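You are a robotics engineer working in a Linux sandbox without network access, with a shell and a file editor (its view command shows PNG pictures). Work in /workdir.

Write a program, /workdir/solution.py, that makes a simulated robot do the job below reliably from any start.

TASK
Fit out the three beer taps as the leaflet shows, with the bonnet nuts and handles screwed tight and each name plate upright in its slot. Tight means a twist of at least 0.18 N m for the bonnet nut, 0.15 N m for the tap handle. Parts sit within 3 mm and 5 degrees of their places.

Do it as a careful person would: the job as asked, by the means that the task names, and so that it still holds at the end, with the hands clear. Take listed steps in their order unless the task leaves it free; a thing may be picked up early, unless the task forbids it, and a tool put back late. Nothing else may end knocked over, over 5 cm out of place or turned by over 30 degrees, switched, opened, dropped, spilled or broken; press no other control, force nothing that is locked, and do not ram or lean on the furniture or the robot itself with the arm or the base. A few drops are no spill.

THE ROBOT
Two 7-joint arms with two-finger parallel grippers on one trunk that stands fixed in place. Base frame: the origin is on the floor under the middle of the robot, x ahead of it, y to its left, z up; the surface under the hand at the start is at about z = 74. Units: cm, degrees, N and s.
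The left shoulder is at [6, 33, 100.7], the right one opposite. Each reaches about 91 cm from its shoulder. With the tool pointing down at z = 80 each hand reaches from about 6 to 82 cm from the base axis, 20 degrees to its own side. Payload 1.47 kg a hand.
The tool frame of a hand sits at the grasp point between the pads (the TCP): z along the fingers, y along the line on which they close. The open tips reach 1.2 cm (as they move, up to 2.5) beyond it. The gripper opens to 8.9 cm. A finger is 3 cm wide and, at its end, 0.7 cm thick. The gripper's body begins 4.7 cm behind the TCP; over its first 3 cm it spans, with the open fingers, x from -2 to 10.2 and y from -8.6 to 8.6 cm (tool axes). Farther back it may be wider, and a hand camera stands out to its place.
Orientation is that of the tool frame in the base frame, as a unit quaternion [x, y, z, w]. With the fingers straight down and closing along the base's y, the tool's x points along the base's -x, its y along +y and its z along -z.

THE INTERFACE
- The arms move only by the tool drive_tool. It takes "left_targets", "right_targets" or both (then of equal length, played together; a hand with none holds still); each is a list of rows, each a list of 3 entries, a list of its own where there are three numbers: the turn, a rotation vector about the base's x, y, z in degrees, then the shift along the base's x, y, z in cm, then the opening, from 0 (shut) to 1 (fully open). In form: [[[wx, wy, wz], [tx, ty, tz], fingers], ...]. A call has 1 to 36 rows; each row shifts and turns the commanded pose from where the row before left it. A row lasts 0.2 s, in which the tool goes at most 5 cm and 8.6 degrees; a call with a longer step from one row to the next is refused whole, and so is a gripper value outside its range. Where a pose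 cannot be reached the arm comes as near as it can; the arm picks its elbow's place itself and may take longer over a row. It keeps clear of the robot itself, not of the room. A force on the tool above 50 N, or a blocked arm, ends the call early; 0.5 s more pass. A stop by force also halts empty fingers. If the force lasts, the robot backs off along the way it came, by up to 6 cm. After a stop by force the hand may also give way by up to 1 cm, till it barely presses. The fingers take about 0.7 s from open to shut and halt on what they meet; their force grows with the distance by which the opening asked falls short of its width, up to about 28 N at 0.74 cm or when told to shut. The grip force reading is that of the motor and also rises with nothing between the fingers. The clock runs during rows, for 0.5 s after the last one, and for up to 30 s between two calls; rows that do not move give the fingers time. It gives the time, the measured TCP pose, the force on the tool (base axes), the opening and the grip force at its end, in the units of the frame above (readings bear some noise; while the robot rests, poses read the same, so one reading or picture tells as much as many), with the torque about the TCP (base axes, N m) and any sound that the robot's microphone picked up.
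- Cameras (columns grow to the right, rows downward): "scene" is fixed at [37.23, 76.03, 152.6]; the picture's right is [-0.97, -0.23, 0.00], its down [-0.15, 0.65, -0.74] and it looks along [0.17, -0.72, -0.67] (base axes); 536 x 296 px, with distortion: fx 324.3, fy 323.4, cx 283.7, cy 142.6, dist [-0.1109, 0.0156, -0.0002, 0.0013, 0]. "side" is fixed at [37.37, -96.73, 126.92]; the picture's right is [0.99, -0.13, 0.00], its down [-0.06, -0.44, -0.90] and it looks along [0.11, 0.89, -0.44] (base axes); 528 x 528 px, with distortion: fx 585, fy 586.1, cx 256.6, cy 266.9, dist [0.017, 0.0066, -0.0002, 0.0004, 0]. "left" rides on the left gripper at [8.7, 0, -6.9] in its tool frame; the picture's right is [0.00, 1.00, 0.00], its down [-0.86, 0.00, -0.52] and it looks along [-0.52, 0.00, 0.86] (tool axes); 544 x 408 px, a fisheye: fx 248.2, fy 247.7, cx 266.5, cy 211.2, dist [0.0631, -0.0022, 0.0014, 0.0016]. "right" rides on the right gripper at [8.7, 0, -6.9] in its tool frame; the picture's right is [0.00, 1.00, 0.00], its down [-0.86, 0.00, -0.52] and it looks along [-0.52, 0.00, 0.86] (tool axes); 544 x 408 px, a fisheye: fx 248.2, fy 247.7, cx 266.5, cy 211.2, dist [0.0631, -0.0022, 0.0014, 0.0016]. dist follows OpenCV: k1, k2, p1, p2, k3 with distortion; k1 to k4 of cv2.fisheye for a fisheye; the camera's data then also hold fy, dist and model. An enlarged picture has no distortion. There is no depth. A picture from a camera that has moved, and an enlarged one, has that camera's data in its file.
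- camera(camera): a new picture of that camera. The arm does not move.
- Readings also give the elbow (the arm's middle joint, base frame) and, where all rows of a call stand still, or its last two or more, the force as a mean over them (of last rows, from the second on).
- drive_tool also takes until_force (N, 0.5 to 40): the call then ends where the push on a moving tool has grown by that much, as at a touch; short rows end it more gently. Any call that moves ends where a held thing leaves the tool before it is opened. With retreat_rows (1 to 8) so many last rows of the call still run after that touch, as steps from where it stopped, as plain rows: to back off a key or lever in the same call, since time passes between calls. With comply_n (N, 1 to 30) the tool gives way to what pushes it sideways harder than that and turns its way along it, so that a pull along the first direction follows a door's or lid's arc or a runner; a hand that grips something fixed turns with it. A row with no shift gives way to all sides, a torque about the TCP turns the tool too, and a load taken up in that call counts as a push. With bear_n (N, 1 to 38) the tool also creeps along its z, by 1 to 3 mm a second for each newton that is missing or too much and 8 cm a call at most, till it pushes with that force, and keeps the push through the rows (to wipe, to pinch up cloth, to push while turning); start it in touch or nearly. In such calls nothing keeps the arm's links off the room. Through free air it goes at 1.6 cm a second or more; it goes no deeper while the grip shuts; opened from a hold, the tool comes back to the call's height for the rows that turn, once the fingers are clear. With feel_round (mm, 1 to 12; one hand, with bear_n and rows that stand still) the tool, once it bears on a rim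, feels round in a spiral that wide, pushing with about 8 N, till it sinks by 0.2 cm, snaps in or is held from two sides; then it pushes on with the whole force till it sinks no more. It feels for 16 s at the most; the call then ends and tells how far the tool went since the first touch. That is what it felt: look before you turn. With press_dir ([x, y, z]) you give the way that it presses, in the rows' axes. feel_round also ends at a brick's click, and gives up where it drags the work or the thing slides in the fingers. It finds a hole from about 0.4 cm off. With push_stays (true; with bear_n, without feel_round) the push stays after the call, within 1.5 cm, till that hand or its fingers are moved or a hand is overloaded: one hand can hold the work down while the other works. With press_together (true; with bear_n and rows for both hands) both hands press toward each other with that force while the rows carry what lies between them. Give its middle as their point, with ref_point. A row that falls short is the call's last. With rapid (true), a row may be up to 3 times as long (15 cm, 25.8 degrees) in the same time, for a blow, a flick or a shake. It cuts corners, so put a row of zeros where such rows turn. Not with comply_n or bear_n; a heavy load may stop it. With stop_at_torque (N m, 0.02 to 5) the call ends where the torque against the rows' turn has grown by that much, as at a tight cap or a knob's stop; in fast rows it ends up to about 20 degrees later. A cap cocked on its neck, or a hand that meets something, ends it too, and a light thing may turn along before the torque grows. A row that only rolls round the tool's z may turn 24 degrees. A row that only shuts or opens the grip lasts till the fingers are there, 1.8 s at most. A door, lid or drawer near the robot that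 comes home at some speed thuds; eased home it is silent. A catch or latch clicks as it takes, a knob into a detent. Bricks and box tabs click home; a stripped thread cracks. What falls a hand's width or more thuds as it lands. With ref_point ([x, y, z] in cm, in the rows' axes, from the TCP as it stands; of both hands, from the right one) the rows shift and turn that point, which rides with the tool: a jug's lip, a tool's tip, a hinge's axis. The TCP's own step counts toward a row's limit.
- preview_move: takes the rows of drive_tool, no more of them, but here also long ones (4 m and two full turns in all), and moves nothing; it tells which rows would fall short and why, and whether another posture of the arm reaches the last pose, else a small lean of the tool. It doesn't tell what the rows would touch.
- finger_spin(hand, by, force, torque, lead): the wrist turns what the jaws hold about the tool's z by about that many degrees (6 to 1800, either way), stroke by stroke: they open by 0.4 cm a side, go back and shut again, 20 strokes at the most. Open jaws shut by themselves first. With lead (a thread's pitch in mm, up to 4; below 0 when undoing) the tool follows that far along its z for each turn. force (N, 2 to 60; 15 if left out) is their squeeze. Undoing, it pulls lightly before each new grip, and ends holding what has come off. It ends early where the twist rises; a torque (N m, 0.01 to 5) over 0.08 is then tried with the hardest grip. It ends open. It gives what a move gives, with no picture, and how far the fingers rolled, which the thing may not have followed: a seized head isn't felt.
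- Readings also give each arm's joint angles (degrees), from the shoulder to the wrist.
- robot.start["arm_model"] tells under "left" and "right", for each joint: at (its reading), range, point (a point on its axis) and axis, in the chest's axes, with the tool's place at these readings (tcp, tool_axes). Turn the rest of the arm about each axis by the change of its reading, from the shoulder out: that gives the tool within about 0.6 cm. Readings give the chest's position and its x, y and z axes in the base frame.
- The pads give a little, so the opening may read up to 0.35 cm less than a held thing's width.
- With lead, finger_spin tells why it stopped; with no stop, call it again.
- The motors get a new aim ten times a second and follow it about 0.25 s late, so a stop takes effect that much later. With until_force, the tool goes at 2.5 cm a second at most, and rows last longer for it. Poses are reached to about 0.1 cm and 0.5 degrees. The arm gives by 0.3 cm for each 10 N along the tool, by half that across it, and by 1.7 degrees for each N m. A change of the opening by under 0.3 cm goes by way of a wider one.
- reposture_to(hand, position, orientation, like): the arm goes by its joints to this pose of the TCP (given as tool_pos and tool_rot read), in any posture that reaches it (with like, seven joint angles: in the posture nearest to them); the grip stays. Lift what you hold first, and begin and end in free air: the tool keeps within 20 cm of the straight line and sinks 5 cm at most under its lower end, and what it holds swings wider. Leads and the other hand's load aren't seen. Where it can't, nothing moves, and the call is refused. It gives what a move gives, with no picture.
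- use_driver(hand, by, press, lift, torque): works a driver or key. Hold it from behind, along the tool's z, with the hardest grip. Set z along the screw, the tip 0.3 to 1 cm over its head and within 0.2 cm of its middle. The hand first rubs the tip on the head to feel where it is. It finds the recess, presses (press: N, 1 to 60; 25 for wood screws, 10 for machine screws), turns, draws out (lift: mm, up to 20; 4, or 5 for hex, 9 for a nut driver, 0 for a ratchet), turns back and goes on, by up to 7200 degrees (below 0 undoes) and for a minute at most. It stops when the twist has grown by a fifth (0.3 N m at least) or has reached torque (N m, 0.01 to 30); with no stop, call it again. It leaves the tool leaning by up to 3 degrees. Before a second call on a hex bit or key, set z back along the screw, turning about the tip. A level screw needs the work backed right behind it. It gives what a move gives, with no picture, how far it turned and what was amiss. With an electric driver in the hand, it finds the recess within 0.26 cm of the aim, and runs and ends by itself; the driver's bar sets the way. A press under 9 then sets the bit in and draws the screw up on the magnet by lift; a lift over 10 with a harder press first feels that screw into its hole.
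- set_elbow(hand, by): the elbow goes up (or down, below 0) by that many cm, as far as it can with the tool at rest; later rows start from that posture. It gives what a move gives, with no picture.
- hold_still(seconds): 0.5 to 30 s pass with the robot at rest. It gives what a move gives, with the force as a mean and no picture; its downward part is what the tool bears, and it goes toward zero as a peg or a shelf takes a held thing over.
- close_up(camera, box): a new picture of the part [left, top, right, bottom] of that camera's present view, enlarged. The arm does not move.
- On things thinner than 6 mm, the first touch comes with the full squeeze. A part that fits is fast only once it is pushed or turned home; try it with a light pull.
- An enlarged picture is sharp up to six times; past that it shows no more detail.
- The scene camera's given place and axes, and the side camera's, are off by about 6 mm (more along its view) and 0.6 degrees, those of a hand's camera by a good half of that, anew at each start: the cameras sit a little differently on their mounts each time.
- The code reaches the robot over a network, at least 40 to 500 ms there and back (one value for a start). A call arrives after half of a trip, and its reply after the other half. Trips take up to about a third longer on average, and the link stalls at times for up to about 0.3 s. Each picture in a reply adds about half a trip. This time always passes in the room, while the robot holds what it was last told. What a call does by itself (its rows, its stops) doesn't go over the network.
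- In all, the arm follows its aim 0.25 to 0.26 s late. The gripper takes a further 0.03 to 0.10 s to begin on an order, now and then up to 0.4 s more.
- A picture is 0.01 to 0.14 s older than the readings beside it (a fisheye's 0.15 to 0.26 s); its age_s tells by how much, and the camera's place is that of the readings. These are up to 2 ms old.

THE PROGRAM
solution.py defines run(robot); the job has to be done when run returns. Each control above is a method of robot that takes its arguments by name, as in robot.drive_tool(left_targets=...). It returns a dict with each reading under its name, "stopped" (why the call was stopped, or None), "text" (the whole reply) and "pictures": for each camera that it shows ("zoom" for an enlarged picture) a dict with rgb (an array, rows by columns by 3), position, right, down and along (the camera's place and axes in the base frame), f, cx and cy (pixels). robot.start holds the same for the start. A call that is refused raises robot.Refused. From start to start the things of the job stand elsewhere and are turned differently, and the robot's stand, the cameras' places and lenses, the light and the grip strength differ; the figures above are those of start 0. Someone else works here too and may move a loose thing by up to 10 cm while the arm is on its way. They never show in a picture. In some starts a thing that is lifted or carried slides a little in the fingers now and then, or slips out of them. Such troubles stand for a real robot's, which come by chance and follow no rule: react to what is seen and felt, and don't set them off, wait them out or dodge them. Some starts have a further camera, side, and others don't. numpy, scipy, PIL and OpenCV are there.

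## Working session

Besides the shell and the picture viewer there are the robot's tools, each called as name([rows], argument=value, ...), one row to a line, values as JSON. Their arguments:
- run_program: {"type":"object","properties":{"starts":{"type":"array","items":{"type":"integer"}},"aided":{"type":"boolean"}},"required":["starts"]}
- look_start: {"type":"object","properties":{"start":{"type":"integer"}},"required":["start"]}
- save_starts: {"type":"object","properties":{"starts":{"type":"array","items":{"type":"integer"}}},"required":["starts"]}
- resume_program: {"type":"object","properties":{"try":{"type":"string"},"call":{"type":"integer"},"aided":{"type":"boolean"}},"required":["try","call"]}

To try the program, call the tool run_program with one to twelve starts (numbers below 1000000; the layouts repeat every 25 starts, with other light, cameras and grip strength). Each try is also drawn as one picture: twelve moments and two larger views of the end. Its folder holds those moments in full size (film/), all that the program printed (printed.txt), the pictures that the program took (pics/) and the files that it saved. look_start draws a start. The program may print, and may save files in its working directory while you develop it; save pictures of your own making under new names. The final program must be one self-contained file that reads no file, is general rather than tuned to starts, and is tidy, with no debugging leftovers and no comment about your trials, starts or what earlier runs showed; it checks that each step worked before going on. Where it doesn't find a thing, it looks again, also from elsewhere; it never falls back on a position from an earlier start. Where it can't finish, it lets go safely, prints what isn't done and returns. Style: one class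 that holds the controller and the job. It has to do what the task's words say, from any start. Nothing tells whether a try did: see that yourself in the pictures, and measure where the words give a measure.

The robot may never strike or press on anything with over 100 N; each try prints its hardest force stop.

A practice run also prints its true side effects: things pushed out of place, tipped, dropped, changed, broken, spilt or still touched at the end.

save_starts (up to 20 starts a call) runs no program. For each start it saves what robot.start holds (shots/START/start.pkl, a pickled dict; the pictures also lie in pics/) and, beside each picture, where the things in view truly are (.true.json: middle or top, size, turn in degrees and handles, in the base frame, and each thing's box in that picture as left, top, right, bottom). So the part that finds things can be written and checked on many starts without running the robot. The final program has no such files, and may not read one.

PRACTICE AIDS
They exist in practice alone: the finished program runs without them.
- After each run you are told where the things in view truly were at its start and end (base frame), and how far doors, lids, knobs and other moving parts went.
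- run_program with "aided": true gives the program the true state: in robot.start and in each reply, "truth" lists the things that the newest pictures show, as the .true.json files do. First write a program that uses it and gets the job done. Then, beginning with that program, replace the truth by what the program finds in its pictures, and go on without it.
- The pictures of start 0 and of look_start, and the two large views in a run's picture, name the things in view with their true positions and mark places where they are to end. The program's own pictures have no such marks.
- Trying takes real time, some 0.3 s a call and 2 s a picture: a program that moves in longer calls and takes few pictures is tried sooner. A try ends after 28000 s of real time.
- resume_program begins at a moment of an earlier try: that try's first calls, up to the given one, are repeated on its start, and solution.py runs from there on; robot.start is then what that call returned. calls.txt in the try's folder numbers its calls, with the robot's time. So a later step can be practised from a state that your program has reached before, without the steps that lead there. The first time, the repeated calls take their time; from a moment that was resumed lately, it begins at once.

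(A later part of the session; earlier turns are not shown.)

run_program(starts=[0,2,3,4,6,13,16,22], aided=true)

```text
start 0: the program ran to its end; ended at 653 s after 353 calls; force stops 0; side effects: none; picture: runs/025_start0/film.png
truly, at the start (base frame, cm): slotted oak rail middle [43.5, 1.9, 74.8], turned -89.0 degrees; ball washer middle [53.8, -11.1, 74.4], turned -88.0 degrees; lever collar middle [52.8, 6.4, 74.5], turned -14.0 degrees; name plate middle [67.0, -36.0, 77.6], turned -90.0 degrees; ball washer middle [50.5, 1.0, 74.4], turned -127.0 degrees; lever collar middle [65.6, 23.2, 74.5], turned -19.0 degrees; name plate middle [57.0, -26.0, 77.6], turned -90.0 degrees; ball washer middle [55.6, 20.5, 74.4], turned 121.0 degrees; lever collar middle [35.4, 13.1, 74.5], turned -86.0 degrees; name plate middle [62.0, -31.0, 77.6], turned -90.0 degrees; bonnet nut middle [36.6, 3.0, 75.0], turned 18.0 degrees; tap handle middle [65.6, 37.0, 79.6], turned 131.0 degrees; bonnet nut middle [48.7, -20.5, 75.0], turned 22.0 degrees; tap handle middle [67.8, 31.1, 79.6], turned -98.0 degrees; bonnet nut middle [62.5, -48.8, 75.0], turned 9.0 degrees; tap handle middle [49.9, 29.8, 78.7], turned 33.0 degrees
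truly, at the end (base frame, cm): slotted oak rail middle [64.7, 1.0, 84.8], turned -90.0 degrees; ball washer middle [51.8, -10.6, 74.4], turned -77.0 degrees; lever collar middle [52.9, 6.3, 74.5], turned -30.0 degrees; name plate middle [65.8, -29.5, 75.4], turned 0.0 degrees; ball washer middle [46.4, 0.0, 74.4], turned -1.0 degrees; lever collar middle [66.5, 23.2, 74.5], turned -12.0 degrees; name plate middle [59.6, -37.3, 74.9], turned 157.0 degrees; ball washer middle [55.9, 20.4, 74.4], turned 140.0 degrees; lever collar middle [44.3, -2.2, 74.5], turned -97.0 degrees; name plate middle [62.4, -31.0, 77.6], turned -90.0 degrees; bonnet nut middle [36.7, 2.8, 75.0], turned -1.0 degrees; tap handle middle [65.9, 36.8, 79.6], turned 125.0 degrees; bonnet nut middle [47.7, -20.7, 75.0], turned 32.0 degrees; tap handle middle [67.6, 30.8, 79.6], turned -110.0 degrees; bonnet nut middle [63.0, -48.9, 75.0], turned 29.0 degrees; tap handle middle [38.2, 8.0, 75.2], turned 8.0 degrees

start 2: the program ran to its end; ended at 666 s after 339 calls; force stops 0; side effects: none; picture: runs/025_start2/film.png
truly, at the start (base frame, cm): slotted oak rail middle [38.1, 12.7, 74.8], turned -86.0 degrees; ball washer middle [53.5, 16.7, 74.4], turned -32.0 degrees; lever collar middle [45.6, 23.8, 74.5], turned 59.0 degrees; name plate middle [62.0, -26.0, 77.6], turned -90.0 degrees; ball washer middle [45.9, 45.6, 74.4], turned 69.0 degrees; lever collar middle [31.4, 9.1, 74.5], turned -89.0 degrees; name plate middle [52.0, -16.0, 77.6], turned -90.0 degrees; ball washer middle [49.5, 33.9, 74.4], turned -179.0 degrees; lever collar middle [59.6, 53.2, 74.5], turned -30.0 degrees; name plate middle [57.0, -21.0, 77.6], turned -90.0 degrees; bonnet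 nut middle [61.8, -37.4, 75.0], turned -154.0 degrees; tap handle middle [41.4, 36.4, 78.7], turned -78.0 degrees; bonnet nut middle [40.9, -20.9, 75.0], turned -94.0 degrees; tap handle middle [43.5, 50.5, 78.7], turned -1.0 degrees; bonnet nut middle [77.3, -14.5, 75.0], turned 175.0 degrees; tap handle middle [30.6, 35.6, 78.7], turned -108.0 degrees
truly, at the end (base frame, cm): slotted oak rail middle [59.7, 11.0, 84.8], turned -90.0 degrees; ball washer middle [53.6, 18.5, 74.4], turned 3.0 degrees; lever collar middle [45.4, 23.5, 74.5], turned 71.0 degrees; name plate middle [62.0, -25.9, 77.6], turned -90.0 degrees; ball washer middle [50.0, 14.9, 74.4], turned 80.0 degrees; lever collar middle [31.4, 9.1, 74.5], turned -84.0 degrees; name plate middle [51.6, -15.6, 77.6], turned -90.0 degrees; ball washer middle [49.8, 34.0, 74.4], turned 154.0 degrees; lever collar middle [59.5, 40.7, 75.8], turned 0.0 degrees; name plate middle [57.0, -21.0, 77.6], turned -90.0 degrees; bonnet nut middle [55.5, 21.2, 75.0], turned 138.0 degrees; tap handle middle [33.0, 34.6, 75.2], turned -56.0 degrees; bonnet nut middle [45.3, -23.6, 75.4], turned -11.0 degrees; tap handle middle [45.5, 42.0, 78.7], turned -12.0 degrees; bonnet nut middle [55.4, 7.4, 75.4], turned 160.0 degrees; tap handle middle [42.4, 16.1, 78.7], turned -102.0 degrees

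start 3: the program ran to its end; ended at 721 s after 359 calls; force stops 0; side effects: none; picture: runs/025_start3/film.png
truly, at the start (base frame, cm): slotted oak rail middle [44.7, 2.6, 74.8], turned 85.0 degrees; ball washer middle [35.6, 18.0, 74.4], turned -17.0 degrees; name plate middle [67.0, -31.0, 77.6], turned -90.0 degrees; ball washer middle [55.1, 36.5, 74.4], turned -61.0 degrees; lever collar middle [52.1, -0.3, 74.5], turned 110.0 degrees; name plate middle [57.0, -21.0, 77.6], turned -90.0 degrees; ball washer middle [45.2, 41.0, 74.4], turned 89.0 degrees; lever collar middle [52.3, 19.1, 74.5], turned 180.0 degrees; name plate middle [62.0, -26.0, 77.6], turned -90.0 degrees; bonnet nut middle [49.0, -18.4, 75.0], turned 41.0 degrees; tap handle middle [48.0, 25.7, 78.7], turned -3.0 degrees; bonnet nut middle [57.9, -36.4, 75.0], turned -33.0 degrees; tap handle middle [41.6, 29.6, 78.7], turned 64.0 degrees; bonnet nut middle [36.4, -9.7, 75.0], turned -34.0 degrees; tap handle middle [47.9, 34.5, 78.7], turned -164.0 degrees
truly, at the end (base frame, cm): slotted oak rail middle [64.7, 6.0, 84.8], turned 90.0 degrees; ball washer middle [41.1, 14.5, 74.4], turned 20.0 degrees; lever collar middle [44.9, 6.3, 74.5], turned 172.0 degrees; name plate middle [65.9, -8.5, 88.6], turned -90.0 degrees; ball washer middle [58.2, 16.7, 74.4], turned -106.0 degrees; lever collar middle [49.3, -0.4, 74.5], turned 153.0 degrees; name plate middle [55.4, -1.3, 74.3], turned 8.0 degrees; ball washer middle [55.7, -15.2, 74.8], turned -140.0 degrees; lever collar middle [52.2, 18.4, 74.5], turned -164.0 degrees; name plate middle [62.0, -26.0, 77.6], turned -90.0 degrees; bonnet nut middle [47.0, -17.8, 75.4], turned 75.0 degrees; tap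 handle middle [51.9, 26.7, 75.2], turned 99.0 degrees; bonnet nut middle [59.0, -29.0, 75.6], turned 41.0 degrees; tap handle middle [44.4, 24.6, 75.2], turned 32.0 degrees; bonnet nut middle [35.7, -9.8, 75.0], turned -43.0 degrees; tap handle middle [56.6, 4.2, 75.2], turned 116.0 degrees

start 4: the program ran to its end; ended at 762 s after 382 calls; force stops 0; side effects: none; picture: runs/025_start4/film.png
truly, at the start (base frame, cm): slotted oak rail middle [47.0, 4.8, 74.8], turned -88.0 degrees; ball washer middle [46.4, 30.1, 74.4], turned -121.0 degrees; lever collar middle [38.6, -13.6, 74.5], turned 90.0 degrees; name plate middle [67.0, -36.0, 77.6], turned -90.0 degrees; ball washer middle [45.8, 33.9, 74.4], turned 93.0 degrees; lever collar middle [46.1, 43.6, 74.5], turned 170.0 degrees; name plate middle [57.0, -26.0, 77.6], turned -90.0 degrees; ball washer middle [59.1, 17.6, 74.4], turned 134.0 degrees; lever collar middle [35.6, 17.1, 74.5], turned 81.0 degrees; name plate middle [62.0, -31.0, 77.6], turned -90.0 degrees; bonnet nut middle [50.4, -40.4, 75.0], turned -161.0 degrees; tap handle middle [67.4, 46.0, 78.7], turned 85.0 degrees; bonnet nut middle [78.1, -1.2, 75.0], turned 10.0 degrees; tap handle middle [50.9, 36.9, 78.7], turned 51.0 degrees; bonnet nut middle [51.3, -20.0, 75.0], turned -173.0 degrees; tap handle middle [56.2, 30.6, 79.6], turned -143.0 degrees
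truly, at the end (base frame, cm): slotted oak rail middle [47.2, 5.0, 74.8], turned -88.0 degrees; ball washer middle [50.5, 13.4, 74.4], turned -57.0 degrees; lever collar middle [51.7, 8.4, 74.5], turned 41.0 degrees; name plate middle [57.1, 5.8, 74.3], turned 95.0 degrees; ball washer middle [51.5, 11.5, 74.4], turned -3.0 degrees; lever collar middle [53.3, 14.0, 74.5], turned -178.0 degrees; name plate middle [57.4, -25.8, 77.6], turned -90.0 degrees; ball washer middle [54.5, 15.6, 74.4], turned 87.0 degrees; lever collar middle [45.8, 4.9, 76.1], turned 99.0 degrees; name plate middle [62.0, -31.0, 77.6], turned -90.0 degrees; bonnet nut middle [51.1, -29.3, 75.4], turned 166.0 degrees; tap handle middle [62.1, 28.1, 79.6], turned 76.0 degrees; bonnet nut middle [69.4, -6.4, 75.4], turned 88.0 degrees; tap handle middle [57.5, -8.7, 75.2], turned 60.0 degrees; bonnet nut middle [46.0, -1.6, 76.6], turned -178.0 degrees; tap handle middle [57.2, -3.3, 78.7], turned -146.0 degrees

start 6: the program ran to its end; ended at 653 s after 367 calls; force stops 0; side effects: none; picture: runs/025_start6/film.png
truly, at the start (base frame, cm): slotted oak rail middle [35.8, 5.4, 74.8], turned 83.0 degrees; ball washer middle [46.8, 38.6, 74.4], turned -99.0 degrees; lever collar middle [44.4, 44.6, 74.5], turned -45.0 degrees; name plate middle [62.0, -36.0, 77.6], turned -90.0 degrees; ball washer middle [56.0, 23.4, 74.4], turned 76.0 degrees; lever collar middle [39.2, 33.8, 74.5], turned 36.0 degrees; name plate middle [52.0, -26.0, 77.6], turned -90.0 degrees; ball washer middle [42.6, 28.7, 74.4], turned 40.0 degrees; lever collar middle [47.9, 51.1, 74.5], turned -46.0 degrees; name plate middle [57.0, -31.0, 77.6], turned -90.0 degrees; bonnet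 nut middle [71.4, -19.8, 75.0], turned 110.0 degrees; tap handle middle [31.3, 29.3, 78.7], turned 71.0 degrees; bonnet nut middle [47.8, -18.9, 75.0], turned 10.0 degrees; tap handle middle [35.9, 36.8, 78.7], turned 10.0 degrees; bonnet nut middle [79.4, -23.4, 75.0], turned -151.0 degrees; tap handle middle [57.8, 40.6, 79.6], turned 28.0 degrees
truly, at the end (base frame, cm): slotted oak rail middle [59.7, 1.0, 84.8], turned 90.0 degrees; ball washer middle [47.4, 25.5, 74.4], turned -69.0 degrees; lever collar middle [51.1, 3.4, 74.5], turned -64.0 degrees; name plate middle [60.8, 6.6, 85.9], turned -97.0 degrees; ball washer middle [56.6, 23.4, 74.4], turned 88.0 degrees; lever collar middle [40.5, 34.0, 74.5], turned 22.0 degrees; name plate middle [52.0, -26.0, 77.6], turned -90.0 degrees; ball washer middle [43.0, 29.1, 74.4], turned 62.0 degrees; lever collar middle [48.9, 37.7, 74.5], turned -33.0 degrees; name plate middle [70.5, -9.2, 74.3], turned -90.0 degrees; bonnet nut middle [77.3, -2.2, 75.4], turned -72.0 degrees; tap handle middle [40.9, 21.0, 78.7], turned 73.0 degrees; bonnet nut middle [49.6, -18.2, 75.4], turned -65.0 degrees; tap handle middle [38.4, 41.6, 75.2], turned -17.0 degrees; bonnet nut middle [77.6, -23.1, 75.0], turned -152.0 degrees; tap handle middle [58.4, 44.5, 75.6], turned -17.0 degrees

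start 13: the program ran to its end; ended at 649 s after 367 calls; force stops 0; side effects: none; picture: runs/025_start13/film.png
truly, at the start (base frame, cm): slotted oak rail middle [33.9, 15.8, 74.8], turned -87.0 degrees; ball washer middle [25.9, 44.5, 74.4], turned 111.0 degrees; lever collar middle [28.0, 55.0, 74.5], turned -69.0 degrees; name plate middle [57.0, -26.0, 77.6], turned -90.0 degrees; ball washer middle [59.5, 50.4, 74.4], turned 17.0 degrees; lever collar middle [40.9, 24.3, 74.5], turned -180.0 degrees; name plate middle [47.0, -16.0, 77.6], turned -90.0 degrees; ball washer middle [45.5, 25.6, 74.4], turned 141.0 degrees; lever collar middle [40.9, 46.0, 74.5], turned -33.0 degrees; name plate middle [52.0, -21.0, 77.6], turned -90.0 degrees; bonnet nut middle [64.4, -29.1, 75.0], turned -126.0 degrees; tap handle middle [38.1, 36.8, 78.7], turned -35.0 degrees; bonnet nut middle [64.4, 13.2, 75.0], turned 48.0 degrees; tap handle middle [34.1, 47.5, 78.7], turned 113.0 degrees; bonnet nut middle [42.9, -24.9, 75.0], turned -10.0 degrees; tap handle middle [55.0, 55.3, 78.7], turned 56.0 degrees
truly, at the end (base frame, cm): slotted oak rail middle [54.7, 11.1, 84.8], turned -90.0 degrees; ball washer middle [27.9, 37.1, 74.4], turned 68.0 degrees; lever collar middle [28.0, 55.1, 74.5], turned -56.0 degrees; name plate middle [56.2, -18.1, 77.6], turned -89.0 degrees; ball washer middle [56.8, 42.6, 75.3], turned -93.0 degrees; lever collar middle [41.1, 24.4, 74.5], turned -165.0 degrees; name plate middle [52.1, -8.8, 77.0], turned 15.0 degrees; ball washer middle [46.0, 13.2, 74.4], turned 109.0 degrees; lever collar middle [34.2, 24.3, 74.5], turned -170.0 degrees; name plate middle [52.0, -21.0, 77.6], turned -90.0 degrees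; bonnet nut middle [40.5, 7.3, 75.0], turned 53.0 degrees; tap handle middle [40.1, 33.8, 75.2], turned 27.0 degrees; bonnet nut middle [61.3, 8.6, 75.0], turned 133.0 degrees; tap handle middle [32.9, 36.9, 75.2], turned 171.0 degrees; bonnet nut middle [42.9, -24.8, 75.0], turned -34.0 degrees; tap handle middle [53.2, 33.0, 75.6], turned 52.0 degrees

start 16: the program ran to its end; ended at 699 s after 388 calls; force stops 0; side effects: none; picture: runs/025_start16/film.png
truly, at the start (base frame, cm): slotted oak rail middle [37.0, -11.1, 74.8], turned 90.0 degrees; ball washer middle [37.0, 26.1, 74.4], turned -135.0 degrees; lever collar middle [64.2, -2.0, 74.5], turned 148.0 degrees; name plate middle [62.0, -36.0, 77.6], turned -90.0 degrees; ball washer middle [42.6, 9.6, 74.4], turned -179.0 degrees; lever collar middle [48.1, 42.7, 74.5], turned -26.0 degrees; name plate middle [52.0, -26.0, 77.6], turned -90.0 degrees; ball washer middle [39.8, 15.0, 74.4], turned 94.0 degrees; lever collar middle [44.4, 2.5, 74.5], turned -126.0 degrees; name plate middle [57.0, -31.0, 77.6], turned -90.0 degrees; bonnet nut middle [44.0, -35.0, 75.0], turned 141.0 degrees; tap handle middle [41.2, 31.1, 78.7], turned 54.0 degrees; bonnet nut middle [49.9, -5.5, 75.0], turned 116.0 degrees; tap handle middle [66.6, 9.4, 78.7], turned -90.0 degrees; bonnet nut middle [69.8, -27.6, 75.0], turned -152.0 degrees; tap handle middle [32.6, 13.2, 78.7], turned -91.0 degrees
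truly, at the end (base frame, cm): slotted oak rail middle [60.3, 1.1, 85.4], turned 92.0 degrees; ball washer middle [29.3, 30.4, 74.4], turned 178.0 degrees; lever collar middle [64.6, -3.4, 74.5], turned -156.0 degrees; name plate middle [66.4, 3.1, 74.3], turned 21.0 degrees; ball washer middle [42.5, 9.7, 74.4], turned -150.0 degrees; lever collar middle [44.6, 7.4, 74.5], turned -59.0 degrees; name plate middle [60.3, -19.2, 74.9], turned 89.0 degrees; ball washer middle [39.9, 14.9, 74.4], turned 89.0 degrees; lever collar middle [44.3, 1.8, 74.5], turned -115.0 degrees; name plate middle [51.5, -51.5, 74.3], turned -100.0 degrees; bonnet nut middle [54.8, 2.8, 75.3], turned -74.0 degrees; tap handle middle [40.4, 31.8, 78.7], turned 40.0 degrees; bonnet nut middle [49.9, -5.2, 75.0], turned 141.0 degrees; tap handle middle [46.3, 4.2, 75.2], turned 91.0 degrees; bonnet nut middle [68.0, -24.6, 75.0], turned -136.0 degrees; tap handle middle [38.9, 6.0, 78.7], turned -95.0 degrees

start 22: the program ran to its end; ended at 666 s after 388 calls; force stops 0; side effects: none; picture: runs/025_start22/film.png
truly, at the start (base frame, cm): slotted oak rail middle [40.6, 1.4, 74.8], turned -95.0 degrees; ball washer middle [48.8, 18.1, 74.4], turned -25.0 degrees; lever collar middle [33.5, 14.5, 74.5], turned -131.0 degrees; name plate middle [62.0, -31.0, 77.6], turned -90.0 degrees; ball washer middle [32.9, 32.9, 74.4], turned -111.0 degrees; lever collar middle [51.2, 12.7, 74.5], turned -102.0 degrees; name plate middle [52.0, -21.0, 77.6], turned -90.0 degrees; ball washer middle [59.6, 47.4, 74.4], turned 104.0 degrees; lever collar middle [48.4, 22.2, 74.5], turned -138.0 degrees; name plate middle [57.0, -26.0, 77.6], turned -90.0 degrees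; bonnet nut middle [48.8, 0.4, 75.0], turned 59.0 degrees; tap handle middle [38.2, 31.8, 78.7], turned -148.0 degrees; bonnet nut middle [66.1, -23.5, 75.0], turned 80.0 degrees; tap handle middle [53.4, 44.6, 79.6], turned 30.0 degrees; bonnet nut middle [31.5, -3.3, 75.0], turned 125.0 degrees; tap handle middle [43.5, 29.3, 78.7], turned 159.0 degrees
truly, at the end (base frame, cm): slotted oak rail middle [59.7, 6.0, 84.8], turned -90.0 degrees; ball washer middle [49.9, 17.1, 74.8], turned -161.0 degrees; lever collar middle [43.0, 9.7, 74.5], turned -147.0 degrees; name plate middle [44.6, -23.4, 74.3], turned -92.0 degrees; ball washer middle [32.8, 32.4, 74.8], turned -138.0 degrees; lever collar middle [51.2, 12.7, 74.5], turned -102.0 degrees; name plate middle [58.1, -1.2, 88.6], turned -90.0 degrees; ball washer middle [52.4, 0.7, 74.4], turned 33.0 degrees; lever collar middle [50.7, 0.2, 74.5], turned 154.0 degrees; name plate middle [57.0, -26.0, 77.6], turned -90.0 degrees; bonnet nut middle [47.9, -1.2, 75.4], turned 40.0 degrees; tap handle middle [42.4, 23.9, 75.2], turned -162.0 degrees; bonnet nut middle [75.4, -4.2, 75.4], turned -155.0 degrees; tap handle middle [53.3, 21.7, 75.2], turned 136.0 degrees; bonnet nut middle [43.2, 2.7, 75.0], turned -87.0 degrees; tap handle middle [45.9, 31.2, 75.2], turned 128.0 degrees
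```

```bash
cd /workdir; wc -l job.py devjob.py; sed -n 1,520p job.py
```

```text
  1807 job.py
    58 devjob.py
  1865 total
"""Fit out three beer taps: rail, name plates, ball washers, bonnet nuts, collars and handles.

Lengths are in cm, angles in degrees, and poses are 4 x 4 matrices in the base frame.
"""
import itertools
import math
from collections import namedtuple
from types import SimpleNamespace

import cv2
import numpy as np
from scipy.ndimage import gaussian_filter1d
from scipy.spatial.transform import Rotation

HANDS = ("left", "right")
SIDE = {"left": 1, "right": -1}
X, Y, Z = IDENTITY = np.eye(3)
FULL_OPENING = 8.88
MOUNT = np.array([8.68, 0.0, -7.0])
LENS_AXES = np.array([[0.0, 1.0, 0.0], [-0.856, 0.0, -0.517], [-0.517, 0.0, 0.856]])
# The wrist lies behind the TCP and beside the tool's axis, and gets so far from the shoulder.
WRIST_BACK, WRIST_ASIDE, REACH = 24.7, 7.6, 64.2

TABLE = 74.0
WORKSPACE = ((20, -65), (95, 80))
FAR = 999.0

# The block's frame has its origin on the table under its middle; the taps point along -x.
BLOCK = np.array([2.68, 16.9, 5.0])
DOWEL = np.array([0.0, 15.2, 11.2])
LEVER = np.array([-7.9, 0.0, 13.0])
CHANNEL = -6.5
TABLE_EDGE = -31.0
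TAPS = {"red": 10.0, "green": 0.0, "blue": -10.0}
PEG_BOARD = np.array([6.0, 8.0, 0.45])
PEG = np.array([3.7, 5.3, 3.0])
RACK = np.array([6.5, 9.0, 0.45])

RINGS = ("washer", "nut", "collar")

# Half sizes of the flat parts, and radius and height along the profile of the turned ones.
BOXES = {"rail": np.array([2.7, 17.4, 0.8]), "plate": np.array([0.25, 3.0, 3.0])}
PROFILES = {
    "washer": np.array([(0.55, 0), (0.84, 0), (0.84, 0.77), (0.55, 0.77), (0.55, 0)]),
    "collar": np.array([(0.55, 0), (0.93, 0), (0.93, 1.08), (0.55, 1.08), (0.55, 0)]),
    "nut": np.array([(1.0, 0), (1.35, 0), (1.35, 1.7), (1.1, 2.0), (0.55, 2.0), (0.55, 1.0)]),
    "handle": np.array([(0.5, 0), (0.94, 0), (0.94, 1.6), (1.04, 2.4), (0.93, 3.3), (1.06, 5.0), (1.26, 6.8), (1.4, 7.8),
                        (1.39, 8.6), (1.18, 9.2), (0.8, 9.5), (0, 9.5)])}
PLATE_CORNER = 1.8

# For each kind of part: its width between the pads, the height on it at which they hold and the least that they may
# reach, the radius of a close look, the point to watch while it is held, the share of its edges that a picture has to
# bear out, where its foot is put, and the push for that.
Kind = namedtuple("Kind", "width hold floor view watch sure seat push")
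KINDS = {
    "rail": Kind(5.4, 0.8, 0.15, 12.0, Z * 1.6, 0.65, np.array([0, 0, 10.0]), 12),
    "plate": Kind(6.0, 3.8, 2.3, 5.0, Z * 2.5, 0.55, np.array([0, 0, 10.0]), 8),
    "washer": Kind(1.7, 0.45, 0.12, 2.5, Z * 0.4, 0.55, np.array([LEVER[0], 0, 8.8]), 8),
    "nut": Kind(2.7, 0.9, 0.3, 3.0, Z * 1.0, 0.5, np.array([LEVER[0], 0, 8.65]), 8),
    "collar": Kind(1.87, 0.6, 0.2, 2.5, Z * 0.5, 0.55, np.array([LEVER[0], 0, 9.95]), 8),
    "handle": Kind(2.8, 8.1, 5.0, 6.0, Z * 4.5, 0.68, np.array([LEVER[0], 0, 11.7]), 4)}

# For each thread: the TCP's height over the foot while turning, the pitch, the turns to the seat, and the twist asked.
Thread = namedtuple("Thread", "grip pitch turns tight")
THREADS = {"nut": Thread(2.9, 0.108, 6.1, 0.18), "handle": Thread(8.5, 0.155, 4.1, 0.15)}

# A way to get at a part: the hand, the tool's pose at the part, and what is to follow from there.
Plan = namedtuple("Plan", "hand pose onward")

HOVER = 7.0
SLACK = 1.1
PARKING = np.array([34.0, 52.0, 106.0])

# Camera stations of the left hand (the right one's are mirrored): eye, target and the turn of the hand to prefer.
STATIONS = [((38, 42, 113), (42, 42, 74), 120), ((72, 42, 115), (70, 42, 74), 180),
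            ((74, 13, 115), (70, 13, 74), 150), ((38, 11, 113), (44, 11, 74), 70)]
# The same in the block's frame.
BLOCK_STATIONS = [((-24, 6, 26), (-5, 3, 7), 60), ((2, 4, 36), (-2, 5, 10), 180), ((-10, 24, 30), (-3, 8, 10), -90)]
SEARCH_STATIONS = [((-24, 42, 36), (-18, 40, 0)), ((-24, 12, 36), (-16, 12, 0)), ((-6, 6, 36), (-6, 6, 0)),
                   ((8, 12, 38), (8, 12, 0)), ((6, 40, 38), (4, 40, 0))]

# Against the table top: hue, its spread, least and most strength, least and most brightness.
COLOURS = {
    "red": (5, 20, 0.22, 9, -9, 9), "green": (-163, 30, 0.16, 9, -9, 9), "blue": (115, 25, 0.33, 9, -9, 9),
    "orange": (-30, 20, 0.22, 9, -9, 9), "brass": (-72, 24, 0.24, 9, -9, 0), "oak": (-66, 22, 0.09, 0.3, -0.6, 9),
    "walnut": (72, 24, 0.07, 0.25, -0.9, 0.1), "steel": (120, 30, 0.09, 0.35, -0.75, 9),
    "paper": (120, 30, 0.08, 0.35, -0.4, 9), "black": (115, 55, 0.05, 0.4, -9, -0.6),
    "pale": (0, 999, 0, 0.1, 0.2, 9), "table": (0, 999, 0, 0.06, -9, 9)}


class TapFitter:
    """The controller and the job."""

    class Setback(Exception):
        """A step did not work as planned."""

    def __init__(self, robot):
        self.robot = robot
        self.reading = robot.start
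        self.mount_error = {hand: np.zeros(6) for hand in HANDS}
        self.opening = {hand: min(FULL_OPENING, self.reading[hand + "_opening"]) for hand in HANDS}
        self.lens = {hand: robot.start["pictures"][hand] for hand in HANDS}
        chest = self.pose(self.reading["chest position"], np.array(self.reading["chest axes"]).T)
        self.arm = {}
        for hand, model in robot.start["arm_model"].items():
            self.arm[hand] = SimpleNamespace(
                at=np.array(model["at"]), limits=np.array(model["range"]),
                points=self.carry(chest, np.array(model["point"])),
                axes=np.array(model["axis"]) @ chest[:3, :3].T,
                tool=chest @ self.pose(model["tcp"], np.array(model["tool_axes"]).T))
        self.table_colours = {hand: [] for hand in HANDS}
        self.hand_clouds = {}
        self.random = np.random.default_rng(0)
        self.block = None
        self.load = {hand: None for hand in HANDS}
        self.table = self.box([50, 0, TABLE - 5], [80, 90, 5])
        self.slots = []
        self.fixtures = {"unknown": [self.box([55, 0, TABLE + 7], [35, 70, 7]), self.box([95, 0, TABLE + 13], [25, 70, 13])]}
        kinds = [(kind, colour) for kind in ("plate", "handle") for colour in TAPS] + [("rail", "oak")]
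        kinds += [("washer", "orange"), ("nut", "steel"), ("collar", "black")] * 3
        self.parts = [SimpleNamespace(kind=kind, colour=colour, pose=None, inspected=False, not_at=[], failed=[],
                                      fitted=False, turned=0.0, near=None)
                      for kind, colour in kinds]

    # ------------------------------------------------------------------ geometry

    @staticmethod
    def turn(vector):
        """The matrix of a rotation vector."""
        angle = math.hypot(*vector) + 1e-12
        x, y, z = (float(value) / angle for value in vector)
        cross = np.array([[0, -z, y], [z, 0, -x], [-y, x, 0]])
        return IDENTITY + math.sin(math.radians(angle)) * cross + (1 - math.cos(math.radians(angle))) * cross @ cross

    @staticmethod
    def turn_of(matrix):
        """The rotation vector of a matrix."""
        return np.degrees(cv2.Rodrigues(np.ascontiguousarray(matrix[:3, :3]))[0].ravel())

    @staticmethod
    def pose(position=(0, 0, 0), axes=np.eye(3)):
        matrix = np.eye(4)
        matrix[:3, :3], matrix[:3, 3] = axes, position
        return matrix

    @staticmethod
    def carry(pose, points):
        return np.asarray(points, float) @ pose[:3, :3].T + pose[:3, 3]

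    @staticmethod
    def unit(vectors):
        return vectors / np.maximum(np.linalg.norm(vectors, axis=-1, keepdims=True), 1e-9)

    def shifted(self, pose, by):
        return self.pose(pose[:3, 3] + by, pose[:3, :3])

    def downward(self, yaw, pitch=0.0, roll=0.0):
        """Tool axes with the fingers down; a positive pitch raises the camera's side."""
        return self.turn(Z * yaw) @ self.turn(X * roll) @ self.turn(Y * (180 - pitch))

    def swing(self, start, end):
        """The least rotation vector that takes one direction to another."""
        axis = np.cross(start, end)
        return self.unit(axis) * np.degrees(np.arctan2(np.linalg.norm(axis), start @ end))

    # ------------------------------------------------------------------ the arms

    def forward(self, hand, angles):
        """The tool's pose, and each joint's point and axis, at these joint angles."""
        arm = self.arm[hand]
        axes, points = np.empty((7, 3)), np.empty((7, 3))
        rotation, offset = np.eye(3), np.zeros(3)
        for i, change in enumerate(angles - arm.at):
            axes[i], points[i] = rotation @ arm.axes[i], rotation @ arm.points[i] + offset
            step = self.turn(axes[i] * change)
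            rotation, offset = step @ rotation, step @ (offset - points[i]) + points[i]
        return self.pose(offset, rotation) @ arm.tool, points, axes

    def solve(self, hand, pose, angles, rounds=6, elbow_pull=0.0, reach=REACH):
        """Joint angles near the given ones for a pose, or None where the arm does not get there."""
        angles = np.array(angles, float)
        for _ in range(rounds):
            tool, points, axes = self.forward(hand, angles)
            error = np.r_[(pose[:3, 3] - tool[:3, 3]) / 20, np.radians(self.turn_of(pose @ np.linalg.inv(tool)))]
            if np.abs(error).max() < 0.004:
                return angles if np.linalg.norm(points[5] - points[1]) < reach else None
            jacobian = np.vstack([np.cross(axes, tool[:3, 3] - points).T / 20, axes.T])
            inverse = jacobian.T @ np.linalg.inv(jacobian @ jacobian.T + 0.002 * np.eye(6))
            upright = np.zeros(7)
            upright[2] = -elbow_pull * np.radians(angles[2])
            step = np.degrees(inverse @ (error - jacobian @ upright) + upright)
            angles += step * min(1.0, 25 / np.abs(step).max())
        return None

    def within_limits(self, hand, angles, margin=6.0):
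        limits = self.arm[hand].limits
        return angles is not None and bool(np.all((angles > limits[:, 0] + margin) & (angles < limits[:, 1] - margin)))

    def posture(self, hand, pose, margin=10.0):
        """Joint angles for a pose with the elbow up, or None where it is out of reach."""
        arm = self.arm[hand]
        out = pose[:3, 3] - WRIST_BACK * pose[:3, 2] - arm.points[1]
        if not 24 < np.linalg.norm(out) < REACH + WRIST_ASIDE:
            return None
        angles = np.array([np.degrees(np.arctan2(out[1], out[0])) * arm.axes[0, 2], 0, 0, 95, 0, 70, 0])
        tool, _, axes = self.forward(hand, angles)
        swung = self.turn(self.swing(tool[:3, 2], pose[:3, 2])) @ tool[:3, :3]
        angles[6] = self.turn_of(swung.T @ pose[:3, :3])[2] * np.sign(axes[6] @ tool[:3, 2])
        angles = self.solve(hand, pose, angles, rounds=14, elbow_pull=0.1)
        if angles is not None:
            angles[6] = (angles[6] + 180) % 360 - 180
        return angles if self.within_limits(hand, angles, margin) else None

    def line(self, start, end, extra_twist=0, step=4.5, turn=8.0):
        """Poses along a straight move, one for each row; extra_twist takes the wrist the other way round."""
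        swing = self.swing(start[:3, 2], end[:3, 2])
        twist = self.turn_of((self.turn(swing) @ start[:3, :3]).T @ end[:3, :3])[2]
        twist -= 360 * extra_twist * np.sign(twist)
        shift = end[:3, 3] - start[:3, 3]
        rows = int(max(1, np.ceil(np.linalg.norm(shift) / step), np.ceil(np.hypot(np.linalg.norm(swing), twist) / turn)))
        return [self.pose(start[:3, 3] + t * shift, self.turn(t * swing) @ start[:3, :3] @ self.turn(Z * t * twist))
                for t in np.arange(1, rows + 1) / rows]

    def trace(self, hand, poses, angles):
        """The joint angles at the end of a path, or None where the arm cannot follow it."""
        points = self.forward(hand, angles)[1]
        for pose in poses:
            angles = self.solve(hand, pose, angles, reach=max(REACH, np.linalg.norm(points[5] - points[1]) + 0.1))
            if not self.within_limits(hand, angles, margin=1.0):
                return None
        return angles

    # ------------------------------------------------------------------ moving

    def tool(self, hand):
        return self.pose(self.reading[hand + "_tool_pos"], Rotation.from_quat(self.reading[hand + "_tool_rot"]).as_matrix())

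    def joints(self, hand):
        return np.array(self.reading[hand + "_joint angles"], float)

    def call(self, name, **arguments):
        try:
            reply = getattr(self.robot, name)(**arguments)
        except self.robot.Refused as refusal:
            raise self.Setback("%s was refused: %s" % (name, refusal)) from refusal
        if "left_tool_pos" in reply:
            self.reading = reply
        return reply

    def follow(self, hand, poses, opening=None, **options):
        """Drive from where the tool stands through the poses, one row each. Returns why the arm stopped, or None."""
        if opening is not None:
            self.opening[hand] = opening
        fingers = float(self.opening[hand] / FULL_OPENING)
        rows = [[self.turn_of(pose[:3, :3] @ last[:3, :3].T).tolist(), (pose[:3, 3] - last[:3, 3]).tolist(), fingers]
                for last, pose in zip([self.tool(hand), *poses], poses)]
        for first in range(0, len(rows), 36):
            stopped = self.call("drive_tool", **{hand + "_targets": rows[first:first + 36]}, **options)["stopped"]
            if stopped:
                return stopped
        return None

    def grip(self, hand, opening):
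        self.follow(hand, [self.tool(hand)], opening)

    def creep(self, hand, goal, force=6, step=0.5):
        """A slow straight move that ends at a touch. Returns whether it met something."""
        return bool(self.follow(hand, self.line(self.tool(hand), goal, step=step, turn=3), until_force=force))

    def settle(self, hand, goal, tolerance=0.12):
        """Take out what is left of the way to a pose; the joints stick and slip, so each step stays short of it."""
        for _ in range(3):
            tool = self.tool(hand)
            shift, turn = goal[:3, 3] - tool[:3, 3], self.turn_of(goal @ np.linalg.inv(tool))
            distance = np.linalg.norm(shift)
            if distance < tolerance and np.linalg.norm(turn) < 0.7:
                return
            if self.creep(hand, self.nudged(tool, shift - self.unit(shift) * min(0.3 * distance, 0.08), turn)):
                return

    def roll(self, hand, degrees, step=23.0, **options):
        """Turn the tool about its own z. Returns how far it went and whether it was stopped."""
        start, rows = self.tool(hand), max(1, int(np.ceil(abs(degrees) / step)))
        poses = [start @ self.pose(axes=self.turn(Z * degrees * (row + 1) / rows)) for row in range(rows)]
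        stopped = self.follow(hand, poses, **options)
        went = self.turn_of(np.linalg.inv(start) @ self.tool(hand))[2]
        return (went - degrees / 2 + 180) % 360 - 180 + degrees / 2, bool(stopped)

    # ------------------------------------------------------------------ cameras

    def picture(self, hand, data):
        """A picture with its camera tied to the tool's reading."""
        view = SimpleNamespace(
            hand=hand, rgb=data.get("rgb"), given_axes=np.array([data["right"], data["down"], data["along"]], float),
            focal=np.array([data["f"], data.get("fy", data["f"])]), centre=np.array([data["cx"], data["cy"]]),
            fisheye=data["dist"] if data.get("model") == "fisheye" else None,
            tool=self.tool(hand), opening=self.reading[hand + "_opening"])
        self.mounted(view)
        view.depth = self.hand_mask(view) * np.float32(FAR)
        return view

    def mounted(self, view):
        """Set a view's place and axes from the calibration of its camera."""
        error = self.mount_error[view.hand]
        view.eye = self.carry(view.tool, MOUNT + error[:3])
        view.axes = view.given_axes @ self.turn(view.tool[:3, :3] @ error[3:]).T
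        return view

    def snapshot(self, hand):
        return self.picture(hand, self.call("camera", camera=hand)["pictures"][hand])

    def close_up(self, hand, point, radius):
        """An enlarged picture of the given radius round a point."""
        right, down, along = LENS_AXES @ self.tool(hand)[:3, :3].T
        view = self.picture(hand, dict(self.lens[hand], right=right, down=down, along=along))
        size = np.array(view.rgb.shape[1::-1])
        half = int(np.clip(view.focal[0] * radius / np.linalg.norm(point - view.eye), 45, size.min() // 2))
        middle = np.clip(self.project(view, point), half, size - half).astype(int)
        box = [*(middle - half).tolist(), *(middle + half).tolist()]
        return self.picture(hand, self.call("close_up", camera=hand, box=box)["pictures"]["zoom"])

    @staticmethod
    def project(view, points):
        local = (np.asarray(points, float) - view.eye) @ view.axes.T
        if view.fisheye is None:
            scale = 1 / np.maximum(local[..., 2], 1e-3)
        else:
            radius = np.maximum(np.hypot(local[..., 0], local[..., 1]), 1e-9)
            angle = np.minimum(np.arctan2(radius, local[..., 2]), 1.6)
            scale = angle * np.polyval([*view.fisheye[::-1], 1], angle ** 2) / radius
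        return local[..., :2] * scale[..., None] * view.focal + view.centre

    def viewpoints(self, eye, target):
        """Tool poses that put the camera at eye, with the target in the part of the picture that no finger hides."""
        sight = self.turn(Y * 10) @ LENS_AXES[2]
        wanted = self.unit(np.asarray(target, float) - eye)
        base = self.turn(self.swing(sight, wanted))
        poses = [self.turn(wanted * roll) @ base for roll in range(0, 360, 20)]
        return [self.pose(eye - axes @ MOUNT, axes) for axes in poses]

    # ------------------------------------------------------------------ shapes

    def box(self, centre, half, axes=np.eye(3)):
        return SimpleNamespace(pose=self.pose(centre, axes), half=np.array(half, float), round=False)

    def rod(self, start, end, radius):
        start, end = np.array(start, float), np.array(end, float)
        length = np.linalg.norm(end - start)
        along = (end - start) / length
        axes = self.turn(self.swing(Z, along * np.copysign(1, along[2])))
        return SimpleNamespace(pose=self.pose((start + end) / 2, axes), half=np.array([radius, radius, length / 2]),
                               round=True)

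    def placed(self, pose, shapes):
        return [SimpleNamespace(pose=pose @ shape.pose, half=shape.half, round=shape.round) for shape in shapes]

    def skin(self, shape, spacing):
        """Points on the surface of a shape."""
        steps = [np.linspace(-1, 1, int(np.ceil(2 * half / spacing)) + 1) for half in shape.half]
        grid = np.stack(np.meshgrid(*steps), -1).reshape(-1, 3)
        grid = grid[np.abs(grid).max(1) > 0.999]
        if shape.round:
            grid[:, :2] = self.unit(grid[:, :2]) * np.abs(grid[:, :2]).max(1, keepdims=True)
        return self.carry(shape.pose, grid * shape.half)

    @staticmethod
    def tip(opening):
        """How far the fingertips reach beyond the TCP."""
        return np.sqrt(5.5 ** 2 - (opening / 2 - 0.9) ** 2) - 2.95

    def hand_shapes(self, opening):
        """The gripper as boxes in its tool frame; the two pads come first."""
        tip, gap = self.tip(opening), opening / 2
        outer = np.array([gap + 2.6, tip - 6.14])
        base = np.array([3.5, -9.09])
        along = self.unit(outer - base)
        elbow = base + 4.5 * along + 2.0 * np.array([along[1], -along[0]])
        shapes = [self.box([0, side * (gap + 0.35), tip - 2.1], [1.55, 0.35, 2.1]) for side in (1, -1)]
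        for side in (1, -1):
            shapes.append(self.box([0, side * (gap + 1.0), tip - 2.5], [0.85, 0.3, 1.6]))
            for start, end, width in ((np.array([gap + 1.15, tip - 4.5]), outer, 1.3), (outer, elbow, 0.65),
                                      (elbow, base, 0.65)):
                middle, span = (start + end) / 2, end - start
                shapes.append(self.box([0, side * middle[0], middle[1]], [width, 0.6, np.linalg.norm(span) / 2 + 0.45],
                                       self.turn(X * -side * np.degrees(np.arctan2(*span)))))
        return shapes + [
            self.box([0, 0, -6.3], [2.6, 5.2, 1.7]), self.box([0, 0, -9.75], [3.2, 5.1, 1.75]),
            self.box([0, 0, -13.25], [3.75, 4.7, 1.75]), self.box([-4.5, 0, -10.2], [1.4, 2.5, 2.0]),
            self.box([6.05, 0, -10.8], [2.9, 0.55, 0.55], self.turn(Y * -33)),
            self.box([9.3, 0, -8.3], [1.25, 1.25, 1.25], self.turn(Y * -31)),
            self.rod([0, 0, -15], [0, 0, -29], 4.6)]

    def hand_mask(self, view):
        """The pixels of a view that show the scene and not the hand itself."""
        mask = np.ones(view.rgb.shape[:2], np.uint8)
        for shape in self.hand_shapes(view.opening)[:11]:
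            pixels = self.project(view, self.carry(view.tool, self.skin(shape, 1.0)))
            cv2.fillConvexPoly(mask, cv2.convexHull(np.clip(pixels, -5000, 5000).astype(np.int32)), 0)
        if view.fisheye is not None:
            columns, rows = np.meshgrid(*map(np.arange, mask.shape[::-1]))
            mask[np.hypot(columns - view.centre[0], rows - view.centre[1]) > 1.12 * view.focal[0]] = 0
        grow = 2 * int(view.focal[0] * 0.035) + 1
        return cv2.erode(mask, np.ones((grow, grow), np.uint8))

    # ------------------------------------------------------------------ maps of the table

    @staticmethod
    def grid(low, high, height, cell):
        xs, ys = (np.arange(low[i], high[i], cell) for i in range(2))
        return np.stack([*np.meshgrid(xs, ys, indexing="ij"), np.full((len(xs), len(ys)), height)], -1)

    @staticmethod
    def sample(image, pixels, mode=cv2.INTER_LINEAR):
        return cv2.remap(image, pixels.astype(np.float32), None, mode, borderValue=0)

    def develop(self, view):
        """Give a view its colours against the table top: brightness, redness and blueness, as logarithms."""
        red, green, blue = cv2.split(np.log(cv2.GaussianBlur(view.rgb.astype(np.float32), (0, 0), 0.6) + 8))
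        colours = cv2.merge([green, red - green, blue - green])
        pixels = self.project(view, self.grid((40, -45), (80, 45), TABLE, 1.0))
        table = self.sample(colours, pixels)[self.sample(view.depth, pixels) > 0]
        if view.fisheye is not None and view.eye[2] > 105 and len(table) > 800:
            self.table_colours[view.hand].append(np.median(table, axis=0))
        view.colours, view.maps = colours - np.median(self.table_colours[view.hand][-5:], axis=0), {}
        return view

    def occlude(self, views, shapes, blank=False):
        """Enter shapes into the views' depth pictures, so that what they hide (with blank, all their pixels) is unseen."""
        if not shapes:
            return
        points = np.vstack([self.skin(shape, 0.4 if shape.half.max() < 20 else 0.6) for shape in shapes])
        for view in views:
            ranges = np.linalg.norm(points - view.eye, axis=1)
            pixels = np.round(self.project(view, points)).astype(int)
            inside = ((pixels >= 0) & (pixels < view.depth.shape[::-1])).all(1)
            if inside.any():
                depth = np.full(view.depth.shape, FAR, np.float32)
                np.minimum.at(depth, tuple(pixels[inside].T[::-1]), 0 if blank else ranges[inside])
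                size = 2 * int(0.3 * view.focal[0] / np.percentile(ranges[inside], 10) + 0.7) + 1
                view.depth = np.minimum(view.depth, cv2.erode(depth, np.ones((size, size), np.uint8)))

    def seen(self, view, points, pixels):
        """Which of the points, with their pixels, nothing known hides in this view."""
        depth = self.sample(view.depth, pixels.reshape(len(pixels), -1, 2), cv2.INTER_NEAREST).reshape(pixels.shape[:-1])
        offsets = points - view.eye
        return (np.linalg.norm(offsets, axis=-1) < depth + 1.0) & (offsets @ view.axes[2] > 1.0)

    def overhead(self, views, points, name):
        """How much the points look like the named colour, on average over the views that see them."""
        total, count = 0.06, 0.3
        for view in views:
            if name not in view.maps:
                view.maps[name] = self.likeness(view.colours, name).astype(np.float32)
            pixels = self.project(view, points)
            seen = self.seen(view, points, pixels)
            total, count = total + seen * self.sample(view.maps[name], pixels), count + seen
        return (total / count).astype(np.float32)

    @staticmethod
    def likeness(colours, name):
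        """How much each colour is like the named one, from 0 to 1."""
        hue, spread, least, most, darkest, brightest = COLOURS[name]
        light, strength = colours[..., 0], np.hypot(colours[..., 1], colours[..., 2])
        off = np.abs((np.degrees(np.arctan2(colours[..., 2], colours[..., 1])) - hue + 180) % 360 - 180)
        ramps = [(spread - off) / 12, (strength - least) / (0.6 * least + 1e-3), (most - strength) / (0.4 * most),
                 (light - darkest) / 0.3, (brightest - light) / 0.3]
        return np.prod([np.clip(ramp + 0.5, 0, 1) for ramp in ramps], axis=0)

    def grounded(self, points):
        """The points moved up or down onto the table or a board on it."""
        points = np.array(points, float)
        points[..., 2] = TABLE
        for board in self.fixtures.get("boards", []):
            local = self.carry(np.linalg.inv(board.pose), points)
            points[(np.abs(local[..., :2]) < board.half[:2]).all(-1), 2] = board.pose[2, 3] + board.half[2]
        return points

    def spot(self, views, patches, yaws, area, count=1, cell=0.5, keep_off=()):
        """The best places and turns for a pattern, each with its score.

        A patch is a colour, its height, a rectangle (x from, to, y from, to) and a weight."""
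        reach = int(max(np.hypot(np.abs(box[:2]).max(), np.abs(box[2:]).max()) for _, _, box, _ in patches) / cell) + 1
        points = self.grounded(self.grid(*area, TABLE, cell))
        maps = {(name, rise): self.overhead(views, points + Z * rise, name) for name, rise in {patch[:2] for patch in patches}}
        offsets = self.grid([-reach] * 2, [reach + 1] * 2, 0, 1) * cell
        scores = []
        for yaw in yaws:
            x, y, _ = np.moveaxis(offsets @ self.turn(Z * yaw), -1, 0)
            kernels = dict.fromkeys(maps, 0)
            for name, rise, box, weight in patches:
                inside = np.prod([np.clip(gap / cell + 0.5, 0, 1) for gap in
                                  (x - box[0], box[1] - x, y - box[2], box[3] - y)], axis=0)
                kernels[name, rise] = kernels[name, rise] + weight * inside / inside.sum()
            scores.append(sum(cv2.filter2D(maps[key], -1, kernels[key], borderType=cv2.BORDER_REPLICATE) for key in maps))
        best, turns, found = np.max(scores, axis=0), np.argmax(scores, axis=0), []
        best[self.distances(points.reshape(-1, 3) + Z * 0.3, keep_off).reshape(best.shape) < 0.7] = -1
        for _ in range(count):
            at = np.unravel_index(best.argmax(), best.shape)
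            found.append((float(best[at]), self.pose(points[at], self.turn(Z * yaws[turns[at]]))))
            best[np.linalg.norm(points - points[at], axis=-1) < 1.9] = -1
        return found

    @staticmethod
    def framed(name, rise, half_x, half_y, gap, rim, weight=1.0):
        """Patches for a rectangle of a colour that is not found round it."""
        x, y = half_x + gap, half_y + gap
        sides = [(x, x + rim, -y, y), (-x - rim, -x, -y, y), (-x, x, y, y + rim), (-x, x, -y - rim, -y)]
        return [(name, rise, (-half_x, half_x, -half_y, half_y), weight)] + [(name, rise, box, -weight / 4) for box in sides]

    def tap_shapes(self):
        """The block with its taps, in its own frame."""
        shapes = [self.box([0, 0, BLOCK[2]], BLOCK)]
        for side in (1, -1):
            shapes += [self.box([0, side * 18.1, 0.12], [1.2, 1.3, 0.12]), self.rod([0, side * 18.2, 0], [0, side * 18.2, 0.7], 0.6),
                       self.rod([0, side * DOWEL[1], 10], DOWEL * [1, side, 1], 0.4)]
        for y in TAPS.values():
            shapes += [self.rod([-2.7, y, 6.2], [x, y, 6.2], radius) for x, radius in ((-3.0, 2.4), (-5, 1.65), (-11.2, 1.25))]
            shapes += [self.rod([-9.4, y, 5.2], [-11, y, 1.6], 0.6), self.rod([LEVER[0], y, 6.2], [LEVER[0], y, 8.75], 1.0),
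                       self.rod([LEVER[0], y, 8], LEVER + Y * y, 0.5)]
        return shapes
```

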